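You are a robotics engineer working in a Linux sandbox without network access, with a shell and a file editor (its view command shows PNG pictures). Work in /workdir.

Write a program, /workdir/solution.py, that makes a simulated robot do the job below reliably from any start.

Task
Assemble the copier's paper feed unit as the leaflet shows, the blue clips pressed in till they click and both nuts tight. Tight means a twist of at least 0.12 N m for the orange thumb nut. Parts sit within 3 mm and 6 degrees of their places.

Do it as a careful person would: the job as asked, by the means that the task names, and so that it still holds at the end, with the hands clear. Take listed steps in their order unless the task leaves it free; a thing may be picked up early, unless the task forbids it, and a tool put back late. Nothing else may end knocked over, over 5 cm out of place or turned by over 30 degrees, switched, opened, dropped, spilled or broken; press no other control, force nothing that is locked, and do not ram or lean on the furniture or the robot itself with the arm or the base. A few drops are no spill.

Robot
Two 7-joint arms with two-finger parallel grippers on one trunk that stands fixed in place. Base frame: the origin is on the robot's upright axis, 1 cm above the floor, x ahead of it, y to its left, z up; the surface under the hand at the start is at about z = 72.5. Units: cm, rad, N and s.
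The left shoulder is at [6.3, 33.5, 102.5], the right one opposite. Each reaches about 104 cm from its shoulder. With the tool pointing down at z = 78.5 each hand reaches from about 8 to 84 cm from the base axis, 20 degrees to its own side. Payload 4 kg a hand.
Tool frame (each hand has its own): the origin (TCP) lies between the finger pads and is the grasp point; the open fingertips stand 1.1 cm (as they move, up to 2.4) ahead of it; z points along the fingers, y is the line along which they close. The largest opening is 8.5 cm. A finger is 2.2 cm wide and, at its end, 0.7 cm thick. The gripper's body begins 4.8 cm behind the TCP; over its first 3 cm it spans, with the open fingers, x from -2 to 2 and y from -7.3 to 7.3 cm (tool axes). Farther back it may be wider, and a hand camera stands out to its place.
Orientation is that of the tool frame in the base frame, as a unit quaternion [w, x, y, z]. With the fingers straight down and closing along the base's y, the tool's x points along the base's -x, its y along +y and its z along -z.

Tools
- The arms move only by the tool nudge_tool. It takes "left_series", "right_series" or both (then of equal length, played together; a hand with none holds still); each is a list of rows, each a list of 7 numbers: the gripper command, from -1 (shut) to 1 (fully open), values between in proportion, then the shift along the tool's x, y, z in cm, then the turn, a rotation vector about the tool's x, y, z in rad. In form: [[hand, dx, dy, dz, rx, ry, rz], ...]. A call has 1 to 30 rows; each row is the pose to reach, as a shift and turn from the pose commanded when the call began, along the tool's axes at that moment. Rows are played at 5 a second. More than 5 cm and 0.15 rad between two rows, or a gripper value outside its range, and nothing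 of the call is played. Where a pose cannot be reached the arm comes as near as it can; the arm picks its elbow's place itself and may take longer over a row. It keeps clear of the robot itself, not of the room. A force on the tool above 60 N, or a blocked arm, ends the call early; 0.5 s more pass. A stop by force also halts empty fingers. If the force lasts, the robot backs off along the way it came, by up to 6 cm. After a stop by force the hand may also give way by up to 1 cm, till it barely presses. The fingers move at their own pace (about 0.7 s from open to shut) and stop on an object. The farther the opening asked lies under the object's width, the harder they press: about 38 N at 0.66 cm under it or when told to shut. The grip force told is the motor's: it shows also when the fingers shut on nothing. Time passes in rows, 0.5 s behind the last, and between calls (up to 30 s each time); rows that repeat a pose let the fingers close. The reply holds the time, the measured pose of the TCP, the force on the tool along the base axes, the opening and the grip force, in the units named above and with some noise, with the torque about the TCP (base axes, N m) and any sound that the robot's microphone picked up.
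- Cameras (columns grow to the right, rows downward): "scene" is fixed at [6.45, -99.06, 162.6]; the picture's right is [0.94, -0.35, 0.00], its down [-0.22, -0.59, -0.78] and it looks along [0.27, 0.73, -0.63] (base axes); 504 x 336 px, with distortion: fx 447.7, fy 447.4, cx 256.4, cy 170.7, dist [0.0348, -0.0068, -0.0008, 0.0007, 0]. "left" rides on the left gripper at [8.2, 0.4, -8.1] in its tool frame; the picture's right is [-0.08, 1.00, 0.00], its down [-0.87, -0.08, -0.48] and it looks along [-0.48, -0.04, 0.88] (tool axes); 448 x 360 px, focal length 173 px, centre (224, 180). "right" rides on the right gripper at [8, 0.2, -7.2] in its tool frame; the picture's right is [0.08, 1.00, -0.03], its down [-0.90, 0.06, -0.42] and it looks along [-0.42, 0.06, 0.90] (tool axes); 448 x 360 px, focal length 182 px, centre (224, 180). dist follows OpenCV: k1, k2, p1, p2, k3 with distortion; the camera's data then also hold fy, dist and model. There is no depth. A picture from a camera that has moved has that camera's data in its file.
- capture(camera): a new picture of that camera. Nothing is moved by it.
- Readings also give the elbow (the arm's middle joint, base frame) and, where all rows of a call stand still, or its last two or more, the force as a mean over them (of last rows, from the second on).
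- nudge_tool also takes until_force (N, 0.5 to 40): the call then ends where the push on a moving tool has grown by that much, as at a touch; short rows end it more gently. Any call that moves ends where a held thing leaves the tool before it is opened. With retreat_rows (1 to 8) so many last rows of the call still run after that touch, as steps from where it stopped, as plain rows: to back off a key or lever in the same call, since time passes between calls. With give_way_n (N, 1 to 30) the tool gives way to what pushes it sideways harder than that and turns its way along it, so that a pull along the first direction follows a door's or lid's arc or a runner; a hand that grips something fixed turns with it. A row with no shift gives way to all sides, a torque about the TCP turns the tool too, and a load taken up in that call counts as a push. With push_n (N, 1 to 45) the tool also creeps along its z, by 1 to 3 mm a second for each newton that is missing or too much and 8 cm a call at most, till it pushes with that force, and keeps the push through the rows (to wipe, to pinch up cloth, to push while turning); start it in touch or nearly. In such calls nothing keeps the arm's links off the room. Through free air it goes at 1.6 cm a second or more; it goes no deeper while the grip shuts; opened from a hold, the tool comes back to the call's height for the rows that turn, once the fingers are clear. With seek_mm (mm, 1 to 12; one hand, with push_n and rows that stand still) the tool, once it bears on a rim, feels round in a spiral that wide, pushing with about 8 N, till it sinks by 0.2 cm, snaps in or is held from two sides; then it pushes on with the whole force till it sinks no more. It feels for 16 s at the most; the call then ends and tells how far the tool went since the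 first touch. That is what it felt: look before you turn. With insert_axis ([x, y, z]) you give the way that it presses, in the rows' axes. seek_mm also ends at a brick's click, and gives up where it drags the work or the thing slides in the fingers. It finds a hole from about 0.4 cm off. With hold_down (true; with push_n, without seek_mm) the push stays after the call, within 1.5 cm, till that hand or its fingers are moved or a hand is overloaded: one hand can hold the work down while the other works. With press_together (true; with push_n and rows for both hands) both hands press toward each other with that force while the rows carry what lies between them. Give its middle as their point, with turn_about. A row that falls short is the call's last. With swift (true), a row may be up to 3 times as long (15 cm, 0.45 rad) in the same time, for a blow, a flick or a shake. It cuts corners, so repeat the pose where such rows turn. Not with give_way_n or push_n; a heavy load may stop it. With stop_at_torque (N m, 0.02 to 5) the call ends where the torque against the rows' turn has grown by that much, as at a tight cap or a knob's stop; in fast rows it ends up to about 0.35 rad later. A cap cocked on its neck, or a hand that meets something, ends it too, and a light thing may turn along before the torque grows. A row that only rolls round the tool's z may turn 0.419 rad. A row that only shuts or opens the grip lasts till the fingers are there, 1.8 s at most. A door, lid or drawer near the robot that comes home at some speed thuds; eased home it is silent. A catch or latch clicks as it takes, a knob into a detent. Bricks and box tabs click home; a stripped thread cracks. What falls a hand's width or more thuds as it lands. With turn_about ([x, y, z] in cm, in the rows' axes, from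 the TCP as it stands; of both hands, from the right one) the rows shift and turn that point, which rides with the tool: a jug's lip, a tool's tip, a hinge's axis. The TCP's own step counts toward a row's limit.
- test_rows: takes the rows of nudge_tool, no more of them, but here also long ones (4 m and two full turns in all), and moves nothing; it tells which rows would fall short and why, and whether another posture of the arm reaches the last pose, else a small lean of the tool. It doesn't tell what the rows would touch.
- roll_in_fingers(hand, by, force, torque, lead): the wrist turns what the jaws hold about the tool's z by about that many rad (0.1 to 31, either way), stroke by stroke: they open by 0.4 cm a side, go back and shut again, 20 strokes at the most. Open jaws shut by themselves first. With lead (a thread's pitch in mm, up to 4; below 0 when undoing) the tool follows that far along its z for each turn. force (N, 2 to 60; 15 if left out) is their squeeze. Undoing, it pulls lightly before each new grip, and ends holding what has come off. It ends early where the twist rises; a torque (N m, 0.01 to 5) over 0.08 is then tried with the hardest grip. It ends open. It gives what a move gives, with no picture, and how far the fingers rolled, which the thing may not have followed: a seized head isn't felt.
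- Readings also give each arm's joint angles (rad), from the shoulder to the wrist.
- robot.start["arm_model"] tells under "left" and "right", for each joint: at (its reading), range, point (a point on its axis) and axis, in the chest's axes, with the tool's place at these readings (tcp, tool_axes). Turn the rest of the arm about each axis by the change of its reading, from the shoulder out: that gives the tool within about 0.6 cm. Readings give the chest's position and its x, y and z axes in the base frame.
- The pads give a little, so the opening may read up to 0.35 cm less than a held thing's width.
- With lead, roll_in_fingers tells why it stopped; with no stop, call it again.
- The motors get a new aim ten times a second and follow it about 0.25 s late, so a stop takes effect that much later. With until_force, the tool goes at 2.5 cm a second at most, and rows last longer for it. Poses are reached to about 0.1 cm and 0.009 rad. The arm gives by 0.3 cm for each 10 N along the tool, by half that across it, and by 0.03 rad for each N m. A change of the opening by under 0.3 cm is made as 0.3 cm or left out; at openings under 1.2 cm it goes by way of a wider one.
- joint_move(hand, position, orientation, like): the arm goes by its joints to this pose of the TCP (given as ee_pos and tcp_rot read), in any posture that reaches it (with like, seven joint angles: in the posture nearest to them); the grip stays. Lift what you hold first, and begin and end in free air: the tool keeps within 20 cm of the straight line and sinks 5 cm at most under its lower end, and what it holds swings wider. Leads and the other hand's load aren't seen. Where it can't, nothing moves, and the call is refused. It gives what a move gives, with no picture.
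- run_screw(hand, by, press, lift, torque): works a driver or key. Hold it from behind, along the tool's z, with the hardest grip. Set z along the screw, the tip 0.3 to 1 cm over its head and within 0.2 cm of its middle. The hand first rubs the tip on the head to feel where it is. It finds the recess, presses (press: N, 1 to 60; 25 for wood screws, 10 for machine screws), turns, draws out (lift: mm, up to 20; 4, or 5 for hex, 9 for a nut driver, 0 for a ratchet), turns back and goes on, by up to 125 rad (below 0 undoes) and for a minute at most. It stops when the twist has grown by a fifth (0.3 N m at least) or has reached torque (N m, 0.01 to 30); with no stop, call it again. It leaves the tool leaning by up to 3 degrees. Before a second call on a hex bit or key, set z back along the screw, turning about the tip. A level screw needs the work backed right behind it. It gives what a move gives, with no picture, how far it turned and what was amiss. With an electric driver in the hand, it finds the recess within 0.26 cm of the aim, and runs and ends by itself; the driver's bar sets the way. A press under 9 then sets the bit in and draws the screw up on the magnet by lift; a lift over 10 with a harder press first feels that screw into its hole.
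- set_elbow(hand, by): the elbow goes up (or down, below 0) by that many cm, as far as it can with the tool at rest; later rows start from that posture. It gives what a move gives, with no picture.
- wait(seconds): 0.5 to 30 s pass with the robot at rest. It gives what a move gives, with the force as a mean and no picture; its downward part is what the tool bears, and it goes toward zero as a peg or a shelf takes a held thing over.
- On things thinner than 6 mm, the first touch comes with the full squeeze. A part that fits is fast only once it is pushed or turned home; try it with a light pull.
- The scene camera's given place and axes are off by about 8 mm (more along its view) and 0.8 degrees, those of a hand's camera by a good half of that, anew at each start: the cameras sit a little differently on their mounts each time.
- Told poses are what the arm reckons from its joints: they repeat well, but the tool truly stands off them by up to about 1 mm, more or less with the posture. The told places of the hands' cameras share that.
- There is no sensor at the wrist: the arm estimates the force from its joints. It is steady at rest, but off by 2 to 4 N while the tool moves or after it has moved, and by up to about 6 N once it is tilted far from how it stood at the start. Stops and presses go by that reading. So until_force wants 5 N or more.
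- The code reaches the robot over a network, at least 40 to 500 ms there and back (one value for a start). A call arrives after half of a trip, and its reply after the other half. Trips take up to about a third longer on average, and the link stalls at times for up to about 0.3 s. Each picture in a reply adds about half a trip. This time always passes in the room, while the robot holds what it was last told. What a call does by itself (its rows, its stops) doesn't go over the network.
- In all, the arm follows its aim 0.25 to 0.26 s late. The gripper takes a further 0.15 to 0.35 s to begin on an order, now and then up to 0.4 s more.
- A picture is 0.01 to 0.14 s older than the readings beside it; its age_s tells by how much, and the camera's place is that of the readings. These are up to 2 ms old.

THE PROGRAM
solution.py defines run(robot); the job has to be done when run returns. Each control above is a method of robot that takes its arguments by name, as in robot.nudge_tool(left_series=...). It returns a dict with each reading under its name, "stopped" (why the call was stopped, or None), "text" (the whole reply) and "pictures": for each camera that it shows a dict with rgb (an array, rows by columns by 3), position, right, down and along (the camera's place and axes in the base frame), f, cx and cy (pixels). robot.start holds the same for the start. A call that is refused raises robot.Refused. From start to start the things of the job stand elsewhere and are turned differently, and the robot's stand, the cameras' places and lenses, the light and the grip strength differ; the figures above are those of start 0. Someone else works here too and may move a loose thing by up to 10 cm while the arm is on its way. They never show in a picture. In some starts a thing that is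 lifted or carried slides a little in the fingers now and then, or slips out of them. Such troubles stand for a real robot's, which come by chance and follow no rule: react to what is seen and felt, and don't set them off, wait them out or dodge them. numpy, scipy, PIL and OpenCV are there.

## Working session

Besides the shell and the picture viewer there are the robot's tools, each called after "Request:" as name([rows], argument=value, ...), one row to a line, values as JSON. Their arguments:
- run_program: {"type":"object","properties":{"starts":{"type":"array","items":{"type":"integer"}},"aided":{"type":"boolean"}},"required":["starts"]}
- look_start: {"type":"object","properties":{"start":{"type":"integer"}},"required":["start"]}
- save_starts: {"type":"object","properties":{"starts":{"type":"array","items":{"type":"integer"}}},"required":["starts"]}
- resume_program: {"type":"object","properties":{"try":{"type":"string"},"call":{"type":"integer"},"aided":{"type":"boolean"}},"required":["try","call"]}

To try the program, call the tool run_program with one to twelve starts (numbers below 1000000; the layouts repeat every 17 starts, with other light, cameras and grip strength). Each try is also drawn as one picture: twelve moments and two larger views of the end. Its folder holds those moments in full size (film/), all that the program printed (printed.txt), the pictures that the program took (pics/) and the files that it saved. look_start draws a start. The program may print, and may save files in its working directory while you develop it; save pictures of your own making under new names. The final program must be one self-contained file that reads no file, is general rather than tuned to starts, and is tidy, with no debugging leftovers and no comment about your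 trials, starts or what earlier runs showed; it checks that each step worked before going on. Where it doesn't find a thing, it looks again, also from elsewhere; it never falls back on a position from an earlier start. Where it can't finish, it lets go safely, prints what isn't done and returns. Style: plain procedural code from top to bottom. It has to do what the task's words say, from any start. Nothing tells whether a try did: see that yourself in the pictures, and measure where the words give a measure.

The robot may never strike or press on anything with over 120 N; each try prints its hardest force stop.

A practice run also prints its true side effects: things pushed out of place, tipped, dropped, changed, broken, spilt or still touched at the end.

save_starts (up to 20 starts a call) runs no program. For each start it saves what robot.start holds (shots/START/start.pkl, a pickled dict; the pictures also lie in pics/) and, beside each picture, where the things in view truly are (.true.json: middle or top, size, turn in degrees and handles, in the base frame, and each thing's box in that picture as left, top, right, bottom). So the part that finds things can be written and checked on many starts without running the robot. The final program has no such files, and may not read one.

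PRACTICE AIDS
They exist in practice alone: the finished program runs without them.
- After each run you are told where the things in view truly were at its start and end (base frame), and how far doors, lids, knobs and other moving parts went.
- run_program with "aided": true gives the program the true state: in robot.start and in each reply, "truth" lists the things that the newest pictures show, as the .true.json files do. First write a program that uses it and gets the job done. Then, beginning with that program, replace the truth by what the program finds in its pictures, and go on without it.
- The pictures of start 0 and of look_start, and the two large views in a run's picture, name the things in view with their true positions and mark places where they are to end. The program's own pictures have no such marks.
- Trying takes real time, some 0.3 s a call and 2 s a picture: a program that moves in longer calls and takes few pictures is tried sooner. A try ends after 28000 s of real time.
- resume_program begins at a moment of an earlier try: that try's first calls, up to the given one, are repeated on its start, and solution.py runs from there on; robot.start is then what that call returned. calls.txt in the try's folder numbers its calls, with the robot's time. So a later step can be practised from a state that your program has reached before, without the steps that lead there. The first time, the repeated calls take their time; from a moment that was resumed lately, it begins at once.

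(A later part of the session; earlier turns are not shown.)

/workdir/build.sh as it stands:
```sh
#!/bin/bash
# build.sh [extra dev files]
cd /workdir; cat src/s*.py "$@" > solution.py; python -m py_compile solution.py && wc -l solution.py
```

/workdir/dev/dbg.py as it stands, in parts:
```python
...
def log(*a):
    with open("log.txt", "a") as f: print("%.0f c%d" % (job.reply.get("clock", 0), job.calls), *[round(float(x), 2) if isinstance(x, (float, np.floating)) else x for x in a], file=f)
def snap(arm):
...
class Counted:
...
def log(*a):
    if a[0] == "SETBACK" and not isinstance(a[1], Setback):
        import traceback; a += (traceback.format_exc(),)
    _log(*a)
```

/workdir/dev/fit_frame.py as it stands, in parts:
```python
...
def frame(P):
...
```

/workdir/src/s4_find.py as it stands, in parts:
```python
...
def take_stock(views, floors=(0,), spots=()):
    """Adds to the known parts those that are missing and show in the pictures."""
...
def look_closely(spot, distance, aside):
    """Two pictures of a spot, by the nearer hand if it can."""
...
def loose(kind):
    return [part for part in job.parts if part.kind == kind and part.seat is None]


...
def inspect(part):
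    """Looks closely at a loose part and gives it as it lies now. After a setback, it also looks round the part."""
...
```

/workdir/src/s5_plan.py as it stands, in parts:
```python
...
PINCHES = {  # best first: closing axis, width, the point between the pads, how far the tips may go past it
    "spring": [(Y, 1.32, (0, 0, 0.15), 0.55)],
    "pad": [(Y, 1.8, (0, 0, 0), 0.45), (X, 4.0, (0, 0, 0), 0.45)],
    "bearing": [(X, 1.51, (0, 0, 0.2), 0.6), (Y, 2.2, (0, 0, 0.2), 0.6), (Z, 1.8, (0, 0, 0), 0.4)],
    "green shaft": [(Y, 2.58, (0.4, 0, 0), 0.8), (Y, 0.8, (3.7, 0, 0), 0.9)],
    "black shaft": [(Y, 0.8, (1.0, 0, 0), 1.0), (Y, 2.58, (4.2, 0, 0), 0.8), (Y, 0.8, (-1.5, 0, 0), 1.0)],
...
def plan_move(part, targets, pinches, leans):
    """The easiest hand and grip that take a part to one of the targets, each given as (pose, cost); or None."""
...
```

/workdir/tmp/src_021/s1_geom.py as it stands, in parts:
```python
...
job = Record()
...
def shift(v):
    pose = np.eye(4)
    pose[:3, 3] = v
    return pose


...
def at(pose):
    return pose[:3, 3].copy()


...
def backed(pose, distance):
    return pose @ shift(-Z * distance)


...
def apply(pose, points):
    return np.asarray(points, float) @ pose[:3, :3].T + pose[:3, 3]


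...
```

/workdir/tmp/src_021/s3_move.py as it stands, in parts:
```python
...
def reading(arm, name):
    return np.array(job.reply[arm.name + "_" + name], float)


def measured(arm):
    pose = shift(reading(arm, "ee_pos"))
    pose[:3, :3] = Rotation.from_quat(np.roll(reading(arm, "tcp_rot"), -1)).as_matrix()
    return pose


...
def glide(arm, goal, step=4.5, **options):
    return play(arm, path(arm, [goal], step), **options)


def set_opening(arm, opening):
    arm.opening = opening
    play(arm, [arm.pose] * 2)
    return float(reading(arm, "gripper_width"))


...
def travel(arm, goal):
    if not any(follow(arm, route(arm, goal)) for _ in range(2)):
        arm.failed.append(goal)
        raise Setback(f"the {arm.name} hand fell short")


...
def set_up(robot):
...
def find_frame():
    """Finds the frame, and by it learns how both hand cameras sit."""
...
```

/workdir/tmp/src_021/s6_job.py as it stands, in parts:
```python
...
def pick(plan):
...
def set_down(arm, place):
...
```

```bash
cd /workdir; cat > dev/x11.py <<'EOF'

def run(robot):
    set_up(Counted(robot)); find_frame()
    take_stock(look_closely(apply(job.frame.pose, [0, -11, 0]), 22, 0.25))
    def pad(arm):
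        snap(arm); return job.count, [(apply(inv(job.frame.pose), t["centre"]).round(2), t["yaw"], t["tilt"]) for t in job.truth if "cork" in t["name"]]
    for k in range(2):
        part = inspect(loose("pad")[0])
        target = job.frame.pose @ shift([10.5, -9.5, 0.28])
        plan = plan_move(part, [(target, 0)], PINCHES["pad"][1:], [0]) or plan_move(part, [(part.pose, 0)], PINCHES["pad"][1:], [0]); arm = plan.arm
        arm.opening = plan.width + 1
        grasp = part.pose @ plan.grip
        travel(arm, backed(grasp, 3)); glide(arm, grasp, 0.5)
        for under in (-0.3, 0.1, 0.45, 0.9):
            w = set_opening(arm, plan.width - under)
            log("under", under, w, float(reading(arm, "gripper_force")), reading(arm, "wrist_force"), at(inv(job.frame.pose) @ measured(arm)), pad(arm))
        set_opening(arm, plan.width + 1); glide(arm, backed(grasp, 5))
        if k == 0:
            part = inspect(loose("pad")[0])
            plan = plan_move(part, [(target, 0)], PINCHES["pad"][:1], [0]); pick(plan); set_down(plan.arm, plan.target)
EOF
./build.sh dev/dbg.py dev/x11.py
```

```text
1672 solution.py
```

Request:
run_program(starts=[7], aided=true)

```text
start 7: the program crashed; ended at 94 s after 81 calls; force stops 0; side effects: none; picture: runs/022_start7/film.png
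truly, at the start (base frame, cm): pad spring middle [37.2, -6.5, 75.1], turned 131.0 degrees; cork separation pad middle [38.1, -0.7, 75.6], turned -95.0 degrees; white bearing middle [31.8, 27.2, 74.9], turned -149.0 degrees; white bearing middle [30.4, 16.8, 74.9], turned 6.0 degrees; white bearing middle [33.0, -16.8, 75.4], turned -120.0 degrees; white bearing middle [47.0, -31.8, 75.4], turned -43.0 degrees; green pick roller shaft middle [59.4, 25.8, 77.2], turned -95.0 degrees; black transport roller shaft middle [55.2, -23.8, 77.2], turned -95.0 degrees; paper guide middle [52.4, 24.7, 76.0], turned -95.0 degrees; blue bearing clip middle [67.9, 29.1, 74.7], turned -6.0 degrees; blue bearing clip middle [56.7, 3.7, 75.2], turned -35.0 degrees; blue bearing clip middle [47.8, 17.9, 75.2], turned -57.0 degrees; blue bearing clip middle [33.0, 12.7, 75.2], turned -170.0 degrees; orange thumb nut middle [55.6, -0.1, 75.3], turned 37.0 degrees; orange thumb nut middle [58.0, -12.0, 75.3], turned 112.0 degrees; feed unit frame middle [48.6, 2.2, 77.7], turned -95.0 degrees
truly, at the end (base frame, cm): pad spring middle [37.2, -6.5, 75.1], turned 131.0 degrees; cork separation pad middle [38.1, -0.7, 75.6], turned -95.0 degrees; white bearing middle [31.8, 27.2, 74.9], turned -149.0 degrees; white bearing middle [30.4, 16.8, 74.9], turned 6.0 degrees; white bearing middle [33.0, -16.8, 75.4], turned -120.0 degrees; green pick roller shaft middle [59.4, 25.8, 77.2], turned -95.0 degrees; black transport roller shaft middle [55.2, -23.8, 77.2], turned -95.0 degrees; paper guide middle [52.4, 24.7, 76.0], turned -95.0 degrees; blue bearing clip middle [67.9, 29.1, 74.7], turned -6.0 degrees; blue bearing clip middle [56.7, 3.7, 75.2], turned -35.0 degrees; blue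 bearing clip middle [47.8, 17.9, 75.2], turned -57.0 degrees; blue bearing clip middle [33.0, 12.7, 75.2], turned -170.0 degrees; orange thumb nut middle [55.6, -0.1, 75.3], turned 37.0 degrees; orange thumb nut middle [58.0, -12.0, 75.3], turned 112.0 degrees; feed unit job board middle [47.2, 2.3, 75.7], turned -95.0 degrees; feed unit frame middle [48.6, 2.2, 77.7], turned -95.0 degrees
Traceback (most recent call last):
  File "solution.py", line 1672, in run
    plan = plan_move(part, [(target, 0)], PINCHES["pad"][:1], [0]); pick(plan); set_down(plan.arm, plan.target)
                                                                    ~~~~^^^^^^
  File "solution.py", line 1325, in pick
    arm, part = plan.arm, plan.part
                ^^^^^^^^
AttributeError: 'NoneType' object has no attribute 'arm'
```

```bash
cd /workdir; grep -v stock runs/022_start7/log.txt | cut -c1-170
```

```text
78 c62 inspect pad 21 ([3.71, -10.3, 0.9], 0, 0, 8.1, 0.59, 'T[0.1, -0.1, 0.2] t0')
84 c67 under -0.3 4.03 0.1 [-0.1 -1.5  0.8] [  3.718 -10.263   2.975] (22, [(array([  3.76, -10.22,   1.06]), -95.0, 0)])
85 c69 under 0.1 3.67 3.3 [ 0.  -1.7  0.7] [  3.718 -10.263   2.975] (23, [(array([  3.76, -10.22,   1.16]), -95.0, 0)])
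86 c71 under 0.45 3.15 6.6 [ 0.  -1.7  0.7] [  3.718 -10.263   2.975] (24, [(array([  3.76, -10.22,   1.46]), -95.0, 0)])
88 c73 under 0.9 2.75 6.3 [-0.1 -1.6  0.7] [  3.718 -10.263   2.975] (25, [(array([  3.76, -10.22,   1.66]), -95.0, 0)])
94 c81 inspect pad 27 ([3.7, -10.28, 0.93], 0, 0, 8.7, 0.6, 'T[0.1, -0.1, 0.1] t0')
```

```bash
cd /workdir && cat build.sh && wc -l src/*.py && ls dev runs
```

```text
#!/bin/bash
# build.sh [extra dev files]
cd /workdir; cat src/s*.py "$@" > solution.py; python -m py_compile solution.py && wc -l solution.py
  278 src/s1_geom.py
  224 src/s2_see.py
  337 src/s3_move.py
  327 src/s4_find.py
  140 src/s5_plan.py
  285 src/s6_job.py
 1591 total
dev:
base0.py
crop.py
dbg.py
e1.py
e2.py
e3.py
e4.py
e_.py
ed.py
eng0.py
fit_fing.py
fit_frame.py
fit_parts.py
fit_parts2.py
frameP.pkl
lib.py
pics.py
rep.sh
show.py
t_cand.py
t_cand2.py
t_cand3.py
t_cand4.py
t_ff.py
t_find.py
t_flip.py
t_flip2.py
t_g2.py
t_g3.py
t_guide.py
t_hand.py
t_hold.py
t_joints.py
t_leaf.py
t_leaf2.py
t_mem.py
t_mosaic.py
t_off.py
t_plan.py
t_post.py
t_rec.py
t_s2.py
t_s3.py
t_s4.py
t_slide.py
t_spring.py
t_start.py
t_stock.py
t_z.py
x1.py
x10.py
x11.py
x2.py
x3.py
x4.py
x5.py
x6.py
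x7.py
x8.py
x9.py

runs:
002_start0
003_start0
004_start0
006_start0
007_start0
008_start0
008_start13
009_start0
009_start13
009_start8
010_start0
010_start3
011_start0
012_start0
012_start13
012_start16
012_start2
012_start5
012_start8
013_start0
013_start13
013_start17
013_start2
013_start22
013_start25
014_start0
014_start1
014_start13
014_start2
014_start5
014_start8
015_start1
015_start1001
015_start3
015_start6
015_start7
015_start999009
016_start1
016_start8
017_start10
017_start11
017_start12
017_start14
017_start16
017_start9
018_start0
018_start1
018_start2
018_start3
018_start4
018_start5
019_start0
020_start10
020_start3
020_start4
021_start11
021_start13
021_start15
021_start5
021_start7
021_start8
022_start7
```

```bash
cd /workdir && cat src/s1_geom.py src/s2_see.py
```

```text
"""Assembles the copier's paper feed unit. Units: cm, rad, N. Poses are 4 x 4 matrices.

The frame's own axes: x to the robot's right, y away from the robot, z up from the board.
"""
from contextlib import suppress
from itertools import islice, product
from types import SimpleNamespace as Record

import cv2
import numpy as np
from numpy.linalg import inv, norm
from scipy.spatial.transform import Rotation

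X, Y, Z = np.eye(3)
DOWN = np.diag([-1.0, 1.0, -1.0, 1.0])
job = Record()


# ---------------------------------------------------------------- poses

def unit(v):
    return v / np.maximum(norm(v, axis=-1, keepdims=True), 1e-12)


def shift(v):
    pose = np.eye(4)
    pose[:3, 3] = v
    return pose


def turn(v):
    pose = np.eye(4)
    pose[:3, :3] = cv2.Rodrigues(np.array(v, float))[0]
    return pose


def nudged(x):
    return shift(x[:3]) @ turn(x[3:6])


def at(pose):
    return pose[:3, 3].copy()


def attitude(pose):
    return shift(-at(pose)) @ pose


def turned(pose, v):
    """The pose turned about base axes through its own origin."""
    return shift(at(pose)) @ turn(v) @ attitude(pose)


def turn_of(pose):
    return Rotation.from_matrix(pose[:3, :3]).as_rotvec()


def angle_of(pose):
    return np.arccos(np.clip(np.trace(pose) / 2 - 1, -1, 1))


def lean_of(pose):
    return np.arccos(np.clip(-pose[2, 2], -1, 1))


def backed(pose, distance):
    return pose @ shift(-Z * distance)


def swing(a, b):
    """The shortest turn that takes direction a to direction b."""
    return unit(np.cross(a, b)) * np.arctan2(norm(np.cross(a, b)), a @ b)


def heading(v):
    return np.arctan2(v[1], v[0])


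def apply(pose, points):
    return np.asarray(points, float) @ pose[:3, :3].T + pose[:3, 3]


def grid(*axes):
    return np.stack(np.meshgrid(*axes, indexing="ij"), -1).reshape(-1, len(axes)).astype(float)


def span(half, step):
    return np.arange(-round(half / step), round(half / step) + 1) * step


# ---------------------------------------------------------------- shapes

def prism(colour, corners, low, high, axis=2):
    """A convex solid: its planes, and its edges as (start, end, one face's normal, the other's)."""
    corners = np.asarray(corners, float)
    low, high = sorted((low, high))

    def lift(flat, height):
        return np.roll(np.c_[flat, np.full(len(flat), height)], axis + 1, 1)

    along = np.roll(corners, -1, 0) - corners
    side = lift(unit(along[:, ::-1] * [1, -1]), 0.0)
    side *= np.sign(side[0] @ lift(corners - corners.mean(0), 0.0)[0])
    up, foot, top = lift(0 * corners, 1.0), lift(corners, low), lift(corners, high)
    edges = [(foot, np.roll(foot, -1, 0), side, -up), (top, np.roll(top, -1, 0), side, up),
             (foot, top, side, np.roll(side, 1, 0))]
    return Record(colour=colour, normals=np.r_[side, up[:1], -up[:1]], offsets=np.r_[(side * foot).sum(1), high, -low],
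                  edges=np.vstack([np.stack(e, 1) for e in edges]))


def box(colour, x0, x1, y0, y1, z0, z1):
    return prism(colour, [(x0, y0), (x1, y0), (x1, y1), (x0, y1)], z0, z1)


def slab(colour, x, y, z0, z1):
    return box(colour, -x, x, -y, y, z0, z1)


def rod(colour, radius, low, high, axis=2, centre=(0, 0), sides=24):
    angle = np.arange(sides) * 2 * np.pi / sides
    return prism(colour, centre + radius * np.c_[np.cos(angle), np.sin(angle)], low, high, axis)


def hole(radius, face, centre=(0, 0)):
    return rod("hole", radius, face * 1.01, face * 1.02, centre=centre, sides=16)


def outside(shape, points):
    """How far each point lies outside the shape; below zero inside."""
    return np.maximum.reduceat(points @ shape.normals.T - shape.offsets, shape.first, axis=1).min(1)


def blocked(shape, points, eye, margin=-0.003):
    """Whether the shape cuts the line of sight from each point to the eye."""
    height = points @ shape.normals.T - shape.offsets - margin
    rate = (eye - points) @ shape.normals.T + 1e-12
    cut = -height / rate
    enter = np.maximum.reduceat(np.where(rate < 0, cut, 0), shape.first, axis=1)
    leave = np.minimum.reduceat(np.where(rate > 0, cut, 1), shape.first, axis=1)
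    return (enter < leave).any(1)


def make_shape(solids, gap, scale=1.0):
    """Joins solids and sets points along the edges of the whole."""
    shape = Record(normals=np.vstack([s.normals for s in solids]),
                   offsets=scale * np.concatenate([s.offsets for s in solids]),
                   first=np.cumsum([0] + [len(s.offsets) for s in solids[:-1]]))
    start, end, one, other = np.vstack([s.edges for s in solids]).transpose(1, 0, 2)
    length = norm(end - start, axis=1)
    count = np.maximum(1, np.round(length / gap)).astype(int)
    edge = np.repeat(np.arange(len(count)), count)
    share = np.concatenate([(np.arange(c) + 0.5) / c for c in count])[:, None]
    points = scale * (start[edge] * (1 - share) + end[edge] * share)
    filled = sum(outside(shape, points + 0.004 * (a * one[edge] + b * other[edge])) < 0
                 for a, b in ((1, 1), (1, -1), (-1, 1)))
    real = filled % 2 == 0
    edge = edge[real]
    shape.points, shape.hollow, shape.one, shape.other = points[real], filled[real] == 2, one[edge], other[edge]
    shape.steps = scale * ((end - start) / count[:, None])[edge]
    shape.smooth = (shape.one * shape.other).sum(1) > 0.8
    shape.colours = np.repeat([s.colour for s in solids], [len(s.edges) for s in solids])[edge]
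    shape.corners = scale * np.unique(start, axis=0)
    shape.low, shape.high = shape.corners.min(0), shape.corners.max(0)
    shape.by_colour = {}
    for colour in {s.colour for s in solids}:
        same = [s for s in solids if s.colour == colour]
        shape.by_colour[colour] = shape if len(same) == len(solids) else make_shape(same, 10, scale)
    return shape


SIDES = (-1, 1)
WALL_X, WALL_TOP, SLOT_Y, SLOT_FLOOR, STUD_X, POST_TOP, STUD_TOP = 9.5, 4.8, 2.4, 2.4, 6.8, 5.45, 6.7
SLOTS = [(a * WALL_X, b * SLOT_Y) for a in SIDES for b in SIDES]
SEATS = {  # where the parts go, in the leaflet's order
    "spring": [(0, -SLOT_Y, 1.2)],
    "pad": [(0, -SLOT_Y, 2.1)],
    "bearing": [(x, y, 3.3) for x, y in SLOTS],
    "green shaft": [(0, -SLOT_Y, 3.8)],
    "black shaft": [(0, SLOT_Y, 3.8)],
    "clip": [(x, y, 5.22) for x, y in SLOTS],
    "guide": [(0, 0, 6.03)],
    "nut": [(a * STUD_X, 0, 6.6) for a in SIDES],
}
LONG, ROUND = ("green shaft", "black shaft", "guide"), ("spring", "nut")


def frame_solids():
    solids = [slab("steel", 12.8, 5.2, 0, 0.6), rod("black", 0.34, 0.6, 1.4, centre=(0, -SLOT_Y), sides=12)]
    for a in SIDES:
        wall = a * (WALL_X - 0.4), a * (WALL_X + 0.4)
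        solids += [box("black", *wall, -4.8, 4.8, 0.6, SLOT_FLOOR),
                   box("black", *wall, -1.54, 1.54, SLOT_FLOOR, WALL_TOP),
                   box("black", a * 2.05, a * 2.4, -SLOT_Y - 1.3, -SLOT_Y + 1.3, 0.6, 2.3),
                   rod("steel", 0.52, 0.6, POST_TOP, centre=(a * STUD_X, 0), sides=6),
                   rod("steel", 0.25, POST_TOP, STUD_TOP, centre=(a * STUD_X, 0), sides=12)]
        for b in SIDES:
            solids += [box("black", *wall, b * 3.26, b * 4.8, SLOT_FLOOR, WALL_TOP),
                       box("black", a * 1.51, a * 2.05, b * 0.95 - SLOT_Y, b * 1.3 - SLOT_Y, 0.6, 2.3)]
    return solids


def fixture_solids():
    """The wooden blocks, rests and strips on the board."""
    solids = [box("wood", -4.2, -3.8, -11.2, -10.8, 0, 0.9), box("wood", 2.8, 5.2, -11.6, -10.4, 0, 0.8)]
    solids += [box("wood", x - 0.5, x + 0.5, 0.6, 3.2, 0, 0.9) for x in (-29.2, -19.6)]
    for a in SIDES:
        solids += [box("wood", -6, 6, a * 5.2, a * 5.9, 0, 0.5), box("wood", a * 12.8, a * 13.6, -3, 3, 0, 0.5)]
        solids += [box("wood", a * (x - 0.4), a * (x + 0.4), 8.2, 10.8, 0, 3.2) for x in (19.5, 34)]
        solids += [box("wood", a * (x - 0.7), a * (x + 0.7), y - 0.25, y + 0.25, 0, 0.5)
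                   for x in (18.5, 24) for y in (-3.8, -6.25)]
    return solids


def room_solids():
    """The board, the table and the leaflet on its stand."""
    return [box("wood", -40, 40, -18.4, 15.5, -3, 0), slab("wood", 90, 60, -30, -0.6),
            prism("white", [(18, -1), (38.5, 29), (48, -1)], -26.5, 26.5, 0)]


def shaft_solids(colour, rollers):
    solids = [rod("steel", 0.4, -10.75, 11.7, 0, sides=16), rod("white", 2.35, 10.75, 11.35, 0, sides=32)]
    solids += [rod("steel", 0.65, a * 8.3, a * 8.65, 0, sides=16) for a in SIDES]
    return solids + [rod(colour, 1.29, low, high, 0) for low, high in rollers]


def part_solids():
    bearing = [slab("white", 0.46, 0.8, -0.9, 0.1)]
    for a in SIDES:
        bearing += [box("white", -0.46, 0.46, a * 0.445, a * 0.8, 0.1, 0.9),
                    box("white", a * 0.46, a * 0.755, -1.1, 1.1, -0.9, 0.1)]
        bearing += [box("white", a * 0.46, a * 0.755, b * 0.445, b * 1.1, 0.1, 0.9) for b in SIDES]
    return {
        "spring": [rod("steel", 0.66, -0.6, 0.6), hole(0.48, 0.6), hole(0.48, -0.6)],
        "pad": [slab("black", 2.0, 0.9, -0.3, 0.2), slab("cork", 1.8, 0.8, 0.2, 0.3)],
        "bearing": bearing,
        "green shaft": shaft_solids("green", [(-1.68, 1.68)]),
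        "black shaft": shaft_solids("black", [(-5.33, -3.08), (3.08, 5.33)]),
        "clip": [slab("blue", 0.68, 1.5, -0.42, -0.06), slab("blue", 0.57, 0.88, -0.06, 0.96),
                 slab("blue", 0.36, 0.78, -0.96, -0.42)],
        "guide": [slab("grey", 8.2, 1.5, -0.58, -0.17), slab("grey", 3.98, 0.19, -0.17, 0.58)]
                 + [hole(0.27, -0.16, (a * STUD_X, 0)) for a in SIDES],
        "nut": [rod("orange", 0.99, -0.25, 0.74, sides=32), rod("orange", 0.65, -0.74, -0.25),
                hole(0.28, 0.74), hole(0.28, -0.74)],
    }


def fingertip(opening):
    """How far the fingertips stand ahead of the TCP."""
    return np.sqrt(5.75 ** 2 - (opening / 2 - 0.57) ** 2) - 3.3


def finger_solids(opening):
    tip, inner = fingertip(opening), opening / 2
    return [box("black", -1.07, 0.9, a * inner, a * (inner + 0.75), tip - 3.75, tip - 0.05) for a in SIDES]


def hand_solids(opening):
    tip, inner = fingertip(opening), opening / 2
    solids = [box("black", -2.0, 2.0, -3.8, 3.8, -10.3, -5.0), rod("black", 4.0, -14, -9.5, sides=12)]
    for a in SIDES:
        def side(corners, half):
            return prism("black", np.array(corners) * [a, 1], -half, half, 0)
        solids += [box("black", -1.1, 1.1, a * inner, a * (inner + 0.8), tip - 3.75, tip),
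                   box("black", -0.8, 0.8, a * (inner + 0.8), a * (inner + 1.45), tip - 3.75, tip - 1.2),
                   side([(inner + 0.1, tip - 3.75), (inner + 1.4, tip - 3.2), (inner + 3.2, tip - 4.7),
                         (7.0, -5.8 - 0.65 * inner), (3.0, -9.0), (inner + 0.1, tip - 5.0)], 1.35),
                   side([(inner + 0.15, tip - 3.85), (inner + 1.35, tip - 3.85), (2.0, -7.8), (0.6, -7.8)], 1.95)]
    return solids


def arm_solids(opening, lens):
    """The gripper with its camera and the wrist behind it."""
    return hand_solids(opening) + [
        box("black", -5.3, -2, -2, 2, -12, -8.2), box("white", 0, 8, -4.6, 4.6, -18, -12.5),
        box("black", 3, lens[0] + 2.4, lens[1] - 1.6, lens[1] + 1.6, -12.5, lens[2] + 0.3),
        rod("white", 5.0, -36, -13, sides=8)]


# ---------------------------------------------------------------- pictures

BARE_BOARD = np.array([p for p in grid(span(34, 2), span(14, 1) - 1.5, [0]) if abs(p[0]) > 14 or abs(p[1]) > 7])


def make_view(arm, picture):
    """A picture with the tool's pose and the maps that shapes are matched against."""
    tool = told_pose(picture) @ inv(arm.told_mount)
    opening = round(max(job.reply[arm.name + "_gripper_width"], 0.0), 2)
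    image = cv2.GaussianBlur(np.asarray(picture["rgb"], np.float32), (0, 0), 0.5) * arm.balance
    return Record(arm=arm, tool=tool, opening=opening, image=image, f=picture["f"], maps={},
                  centre=np.array([picture["cx"], picture["cy"]]) - 0.5, hand=make_shape(hand_solids(opening), 10))


def told_pose(picture):
    u, _, vt = np.linalg.svd(np.array([picture["right"], picture["down"], picture["along"]]).T)
    pose = shift(picture["position"])
    pose[:3, :3] = u @ vt
    return pose


def snap(arm):
    return make_view(arm, job.robot.capture(camera=arm.name)["pictures"][arm.name])


def camera(view):
    return view.tool @ view.arm.mount


def pixels(view, seen):
    """Where points given in the camera's axes show in the picture."""
    return seen[..., :2] / np.maximum(seen[..., 2:], 0.5) * view.f + view.centre


def in_sight(view, seen, margin=0.1):
    """Which of these points lie in the picture and are not behind the gripper."""
    good = (seen[:, 2] > 2) & (np.abs(pixels(view, seen) - view.centre) < view.centre - 3).all(1)
    good[good] = ~blocked(view.hand, apply(view.arm.mount, seen[good]), at(view.arm.mount), margin)
    return good


def sample(image, uv, mode=cv2.INTER_LINEAR):
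    return cv2.remap(image, uv.astype(np.float32), None, mode, borderMode=cv2.BORDER_REPLICATE)


def ramp(value, low, high):
    return np.clip((value - low) / (high - low), 0, 1)


def on_board(view, image):
    """The image's values where it shows the board."""
    seen = apply(inv(camera(view)) @ job.frame.pose, BARE_BOARD)
    return np.append(sample(image, pixels(view, seen)[None])[0][in_sight(view, seen)], np.median(image[:180:4, ::4]))


def likeness(view, colour):
    """How much each pixel looks like a colour, from 0 to 1; None for colours that tell nothing."""
    if colour not in view.maps:
        r, g, b = view.image.transpose(2, 0, 1) + 10
        level = np.median(g[:180:4, ::4])
        if colour == "black":
            like = ramp(np.maximum(r, b) / level, 0.75, 0.3)
        elif colour == "hole":
            like = ramp(g / level, 1.0, 0.3)
        elif colour == "blue":
            like = ramp((b - r) / (b + r), 0.08, 0.3)
        elif colour == "green":
            like = ramp((g - np.maximum(r, b)) / g, 0.04, 0.2)
        elif colour == "orange":
            like = ramp((r - g) / (r + g), 0.04, 0.2) * ramp((r - b) / (r + b), 0.2, 0.45)
        elif colour == "glint":
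            contrast = cv2.morphologyEx(np.log(b), cv2.MORPH_GRADIENT, np.ones((7, 7)))
            like = likeness(view, "pale") * ramp(contrast, 0.2, 0.45)
        elif colour == "warm":
            like = ramp((r - b) / (r + b), 0.17, 0.27)
        elif colour == "pale":
            tint = cv2.GaussianBlur((b - r) / (b + r), (0, 0), 0.8)
            like = ramp(tint - np.median(on_board(view, tint)), 0.025, 0.07) * ramp(tint, 0.25, 0.15)
        else:
            like = None
        view.maps[colour] = like
    return view.maps[colour]


def outline(shape, view, placed, screens=()):
    """The edge points of a shape, placed in the camera's axes, that the picture shows."""
    eye = at(inv(placed))
    sight = unit(eye - shape.points)
    one, other = (sight * shape.one).sum(1), (sight * shape.other).sum(1)
    i = np.flatnonzero(np.where(shape.smooth, one * other < 0, (one > 0) | (other > 0) | shape.hollow))
    i = i[in_sight(view, apply(placed, shape.points[i]))]
    i = i[~blocked(shape, shape.points[i], eye)]
    for screen in screens:
        to_screen = inv(screen.pose) @ camera(view)
        i = i[~blocked(screen.shape, apply(to_screen @ placed, shape.points[i]), at(to_screen), 0.1)]
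    points, out = shape.points[i], unit(shape.one[i] + shape.other[i])
    uv = pixels(view, apply(placed, points))
    along = pixels(view, apply(placed, points + shape.steps[i])) - uv
    normal = unit(along[:, ::-1] * [1, -1])
    normal[((pixels(view, apply(placed, points + 0.01 * out)) - uv) * normal).sum(1) < 0] *= -1
    rim = one[i] * other[i] < 0
    for colour, same in shape.by_colour.items():
        k = rim & (shape.colours[i] == colour)
        rim[k] = ~blocked(same, eye + 5 * (points[k] + 0.05 * out[k] - eye), eye)
    return Record(points=points, uv=uv, normal=normal, length=norm(along, axis=1), rim=rim, colours=shape.colours[i])


def select(edge, keep):
    return Record(**{name: value[keep] for name, value in vars(edge).items()})


def find_edges(view, edge, reach):
    """For each edge point: how far along its normal the picture has an edge, and how clear that is."""
    steps = span(reach + 1, 0.5)
    lines = edge.uv[:, None] + steps[:, None] * edge.normal[:, None]
    aside = 0.8 * edge.normal[:, None, ::-1] * [1, -1]
    profile = sum(sample(view.image, lines + k * aside, cv2.INTER_CUBIC) for k in (-1, 0, 1)) / 3
    slope = norm(profile[:, 2:] - profile[:, :-2], axis=2) / np.sqrt(3)
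    merit = slope[:, 1:-1] * ((slope[:, 1:-1] >= slope[:, 2:]) & (slope[:, 1:-1] > slope[:, :-2]))
    for colour in set(edge.colours[edge.rim]):
        if likeness(view, colour) is not None:
            k = edge.rim & (edge.colours == colour)
            inner, outer = (sample(likeness(view, colour), lines[k, 2:-2] + d * edge.normal[k, None]) for d in (-1.3, 1.3))
            merit[k] *= ramp(inner - outer, 0, 0.2)
    best = (np.sqrt(merit) * np.exp(-0.5 * (steps[2:-2] / reach) ** 2)).argmax(1)
    rows = np.arange(len(best))
    a, b, c = (slope[rows, best + k] for k in range(3))
    peak = np.clip(0.25 * (a - c) / np.minimum(a - 2 * b + c, -1e-6), -0.25, 0.25)
    glare = 0.09 * np.sign((profile[rows, best + 3] - profile[rows, best + 1]).sum(1))
    return steps[best + 2] + peak + glare, ramp(merit[rows, best], 2, 20)


def adjust(sights, place, spread, reaches, x=None):
    """Finds the numbers x that lay outlines on the pictures' edges.

    sights: (view, function that gives the outline of a placed shape); place(x): the placing for each sight;
    spread: how far each number is expected to lie from zero. Also gives the share of edge points that agree.
    """
    x = np.zeros(len(spread)) if x is None else x
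    prior = np.asarray(spread, float) ** -2
    agree = np.zeros(len(sights))
    for reach in reaches:
        placed = np.array(place(x))
        change = np.array([(np.array(place(x + 1e-5 * e)) - placed)[:, :3] / 1e-5 for e in np.eye(len(x))])
        rows = []
        for k, (view, trace) in enumerate(sights):
            edge = trace(view, placed[k])
            if len(edge.uv):
                miss, clear = find_edges(view, edge, reach)
                seen = apply(placed[k], edge.points)
                pull = np.c_[edge.normal, -(edge.normal * seen[:, :2]).sum(1) / seen[:, 2]] * view.f / seen[:, 2:]
                lever = pull[:, :, None] * np.c_[edge.points, np.ones(len(seen))][:, None]
                rows.append((lever.reshape(-1, 12) @ change[:, k].reshape(-1, 12).T, miss,
                             clear * np.minimum(edge.length, 2), np.full(len(miss), k)))
        if not rows:
            break
        slope, miss, weight, owner = (np.concatenate(column) for column in zip(*rows))
        step = np.zeros(len(x))
        for width in max(0.3, reach / 5) * np.array([4, 2, 1.5, 1, 1, 1]):
            w = 2 * weight / (1 + ((miss - slope @ step) / width) ** 2)
            step = np.linalg.solve(slope.T @ (slope * w[:, None]) + np.diag(prior), slope.T @ (w * miss) - prior * x)
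        x = x + step
        fits = (np.abs(miss - slope @ step) < 0.7) & (weight > 0.1)
        agree = np.bincount(owner, fits, len(sights)) / np.maximum(np.bincount(owner, None, len(sights)), 20)
    return x, agree


# ---------------------------------------------------------------- the cameras and the frame

def finger_outline(view, placed):
    bare = Record(**{**vars(view), "hand": make_shape(hand_solids(view.opening)[:1], 10)})
    edge = outline(make_shape(finger_solids(view.opening), 0.1), bare, placed)
    free = (edge.points[:, 2] > fingertip(view.opening) - 0.6) | (np.abs(edge.points[:, 1]) < view.opening / 2 + 0.01)
    return select(edge, edge.rim & free)


def frame_outline(view, placed):
    """The black rims of the frame that its parts leave in sight."""
    moved = camera(view) @ placed @ inv(job.frame.pose)
    screens = [Record(shape=part.shape, pose=moved @ part.pose) for part in job.parts
               if norm(at(part.pose - job.frame.pose)) < 20]
    edge = outline(job.frame.shape, view, placed, screens)
    return select(edge, edge.rim & (edge.colours == "black"))


def mount_from_fingers(view):
    """Corrects the camera's place on the hand by where the fingers show in its picture."""
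    arm = view.arm
    edge = finger_outline(view, inv(arm.mount))
    offsets = grid(span(0.9, 0.1), span(0.9, 0.1), span(3.6, 0.15))
    uv = pixels(view, apply(inv(arm.mount), edge.points) - offsets[:, None])
    shade = np.log(cv2.GaussianBlur(view.image.mean(2), (0, 0), 1.0) + 30)
    score = np.minimum(sample(shade, uv + 2 * edge.normal) - sample(shade, uv - 2 * edge.normal), 0.5).mean(1)
    rough = arm.mount @ shift(offsets[score.argmax()])
    x, agree = adjust([(view, finger_outline)], lambda x: [inv(rough @ shift(x))], [0.3] * 3, [3, 2, 1.5])
    if agree[0] > 0.6:
        arm.mount = rough @ shift(x)
    return agree[0]


def spot_frame(view, height):
    """Finds the frame in a picture from afar by its black walls; gives how well it agrees, and its pose."""
    dark = np.r_[grid([-9.2, 9.2], span(4, 1), [1.5]), grid([-9.2, 9.2], [-3.9, -0.8, 0.8, 3.9], [3.7]),
                 grid([-2.1, 2.1], [-3.2, -2.6, -2.0, -1.4], [1.4])]
    light = np.r_[grid(span(4, 2), [1.5, 3.5], [0.6]), grid([-9.2, 9.2], [-7.5, 8.5], [0]),
                  grid([-14.5, 14.5, -4.6, 4.6], [-3.5, -1.5], [0.6])]
    shade = cv2.GaussianBlur(likeness(view, "black"), (0, 0), 1.2)
    spots = grid(np.arange(25, 90, 0.6), span(36, 0.6), [height])
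    spots = spots[in_sight(view, apply(inv(camera(view)), spots), 1.0)]
    guesses = []
    for yaw in -np.pi / 2 + span(0.56, 0.07):
        a, b = (sample(shade, pixels(view, apply(inv(camera(view)), apply(turn(Z * yaw), p) + spots[:, None]))).mean(1)
                for p in (dark, light))
        guesses.append(((a - b).max(), yaw, (a - b).argmax()))
    found = []
    for _, yaw, spot in sorted(guesses)[-3:]:
        def pose(x):
            return shift(spots[spot] + x[:3]) @ turn(Z * (yaw + x[3]))
        x, agree = adjust([(view, frame_outline)], lambda x: [inv(camera(view)) @ pose(x)], [1, 1, 2, 0.1],
                          [6, 5, 4, 3, 2, 1.5])
        found.append((agree[0], pose(x)))
    return max(found, key=lambda f: f[0])
```

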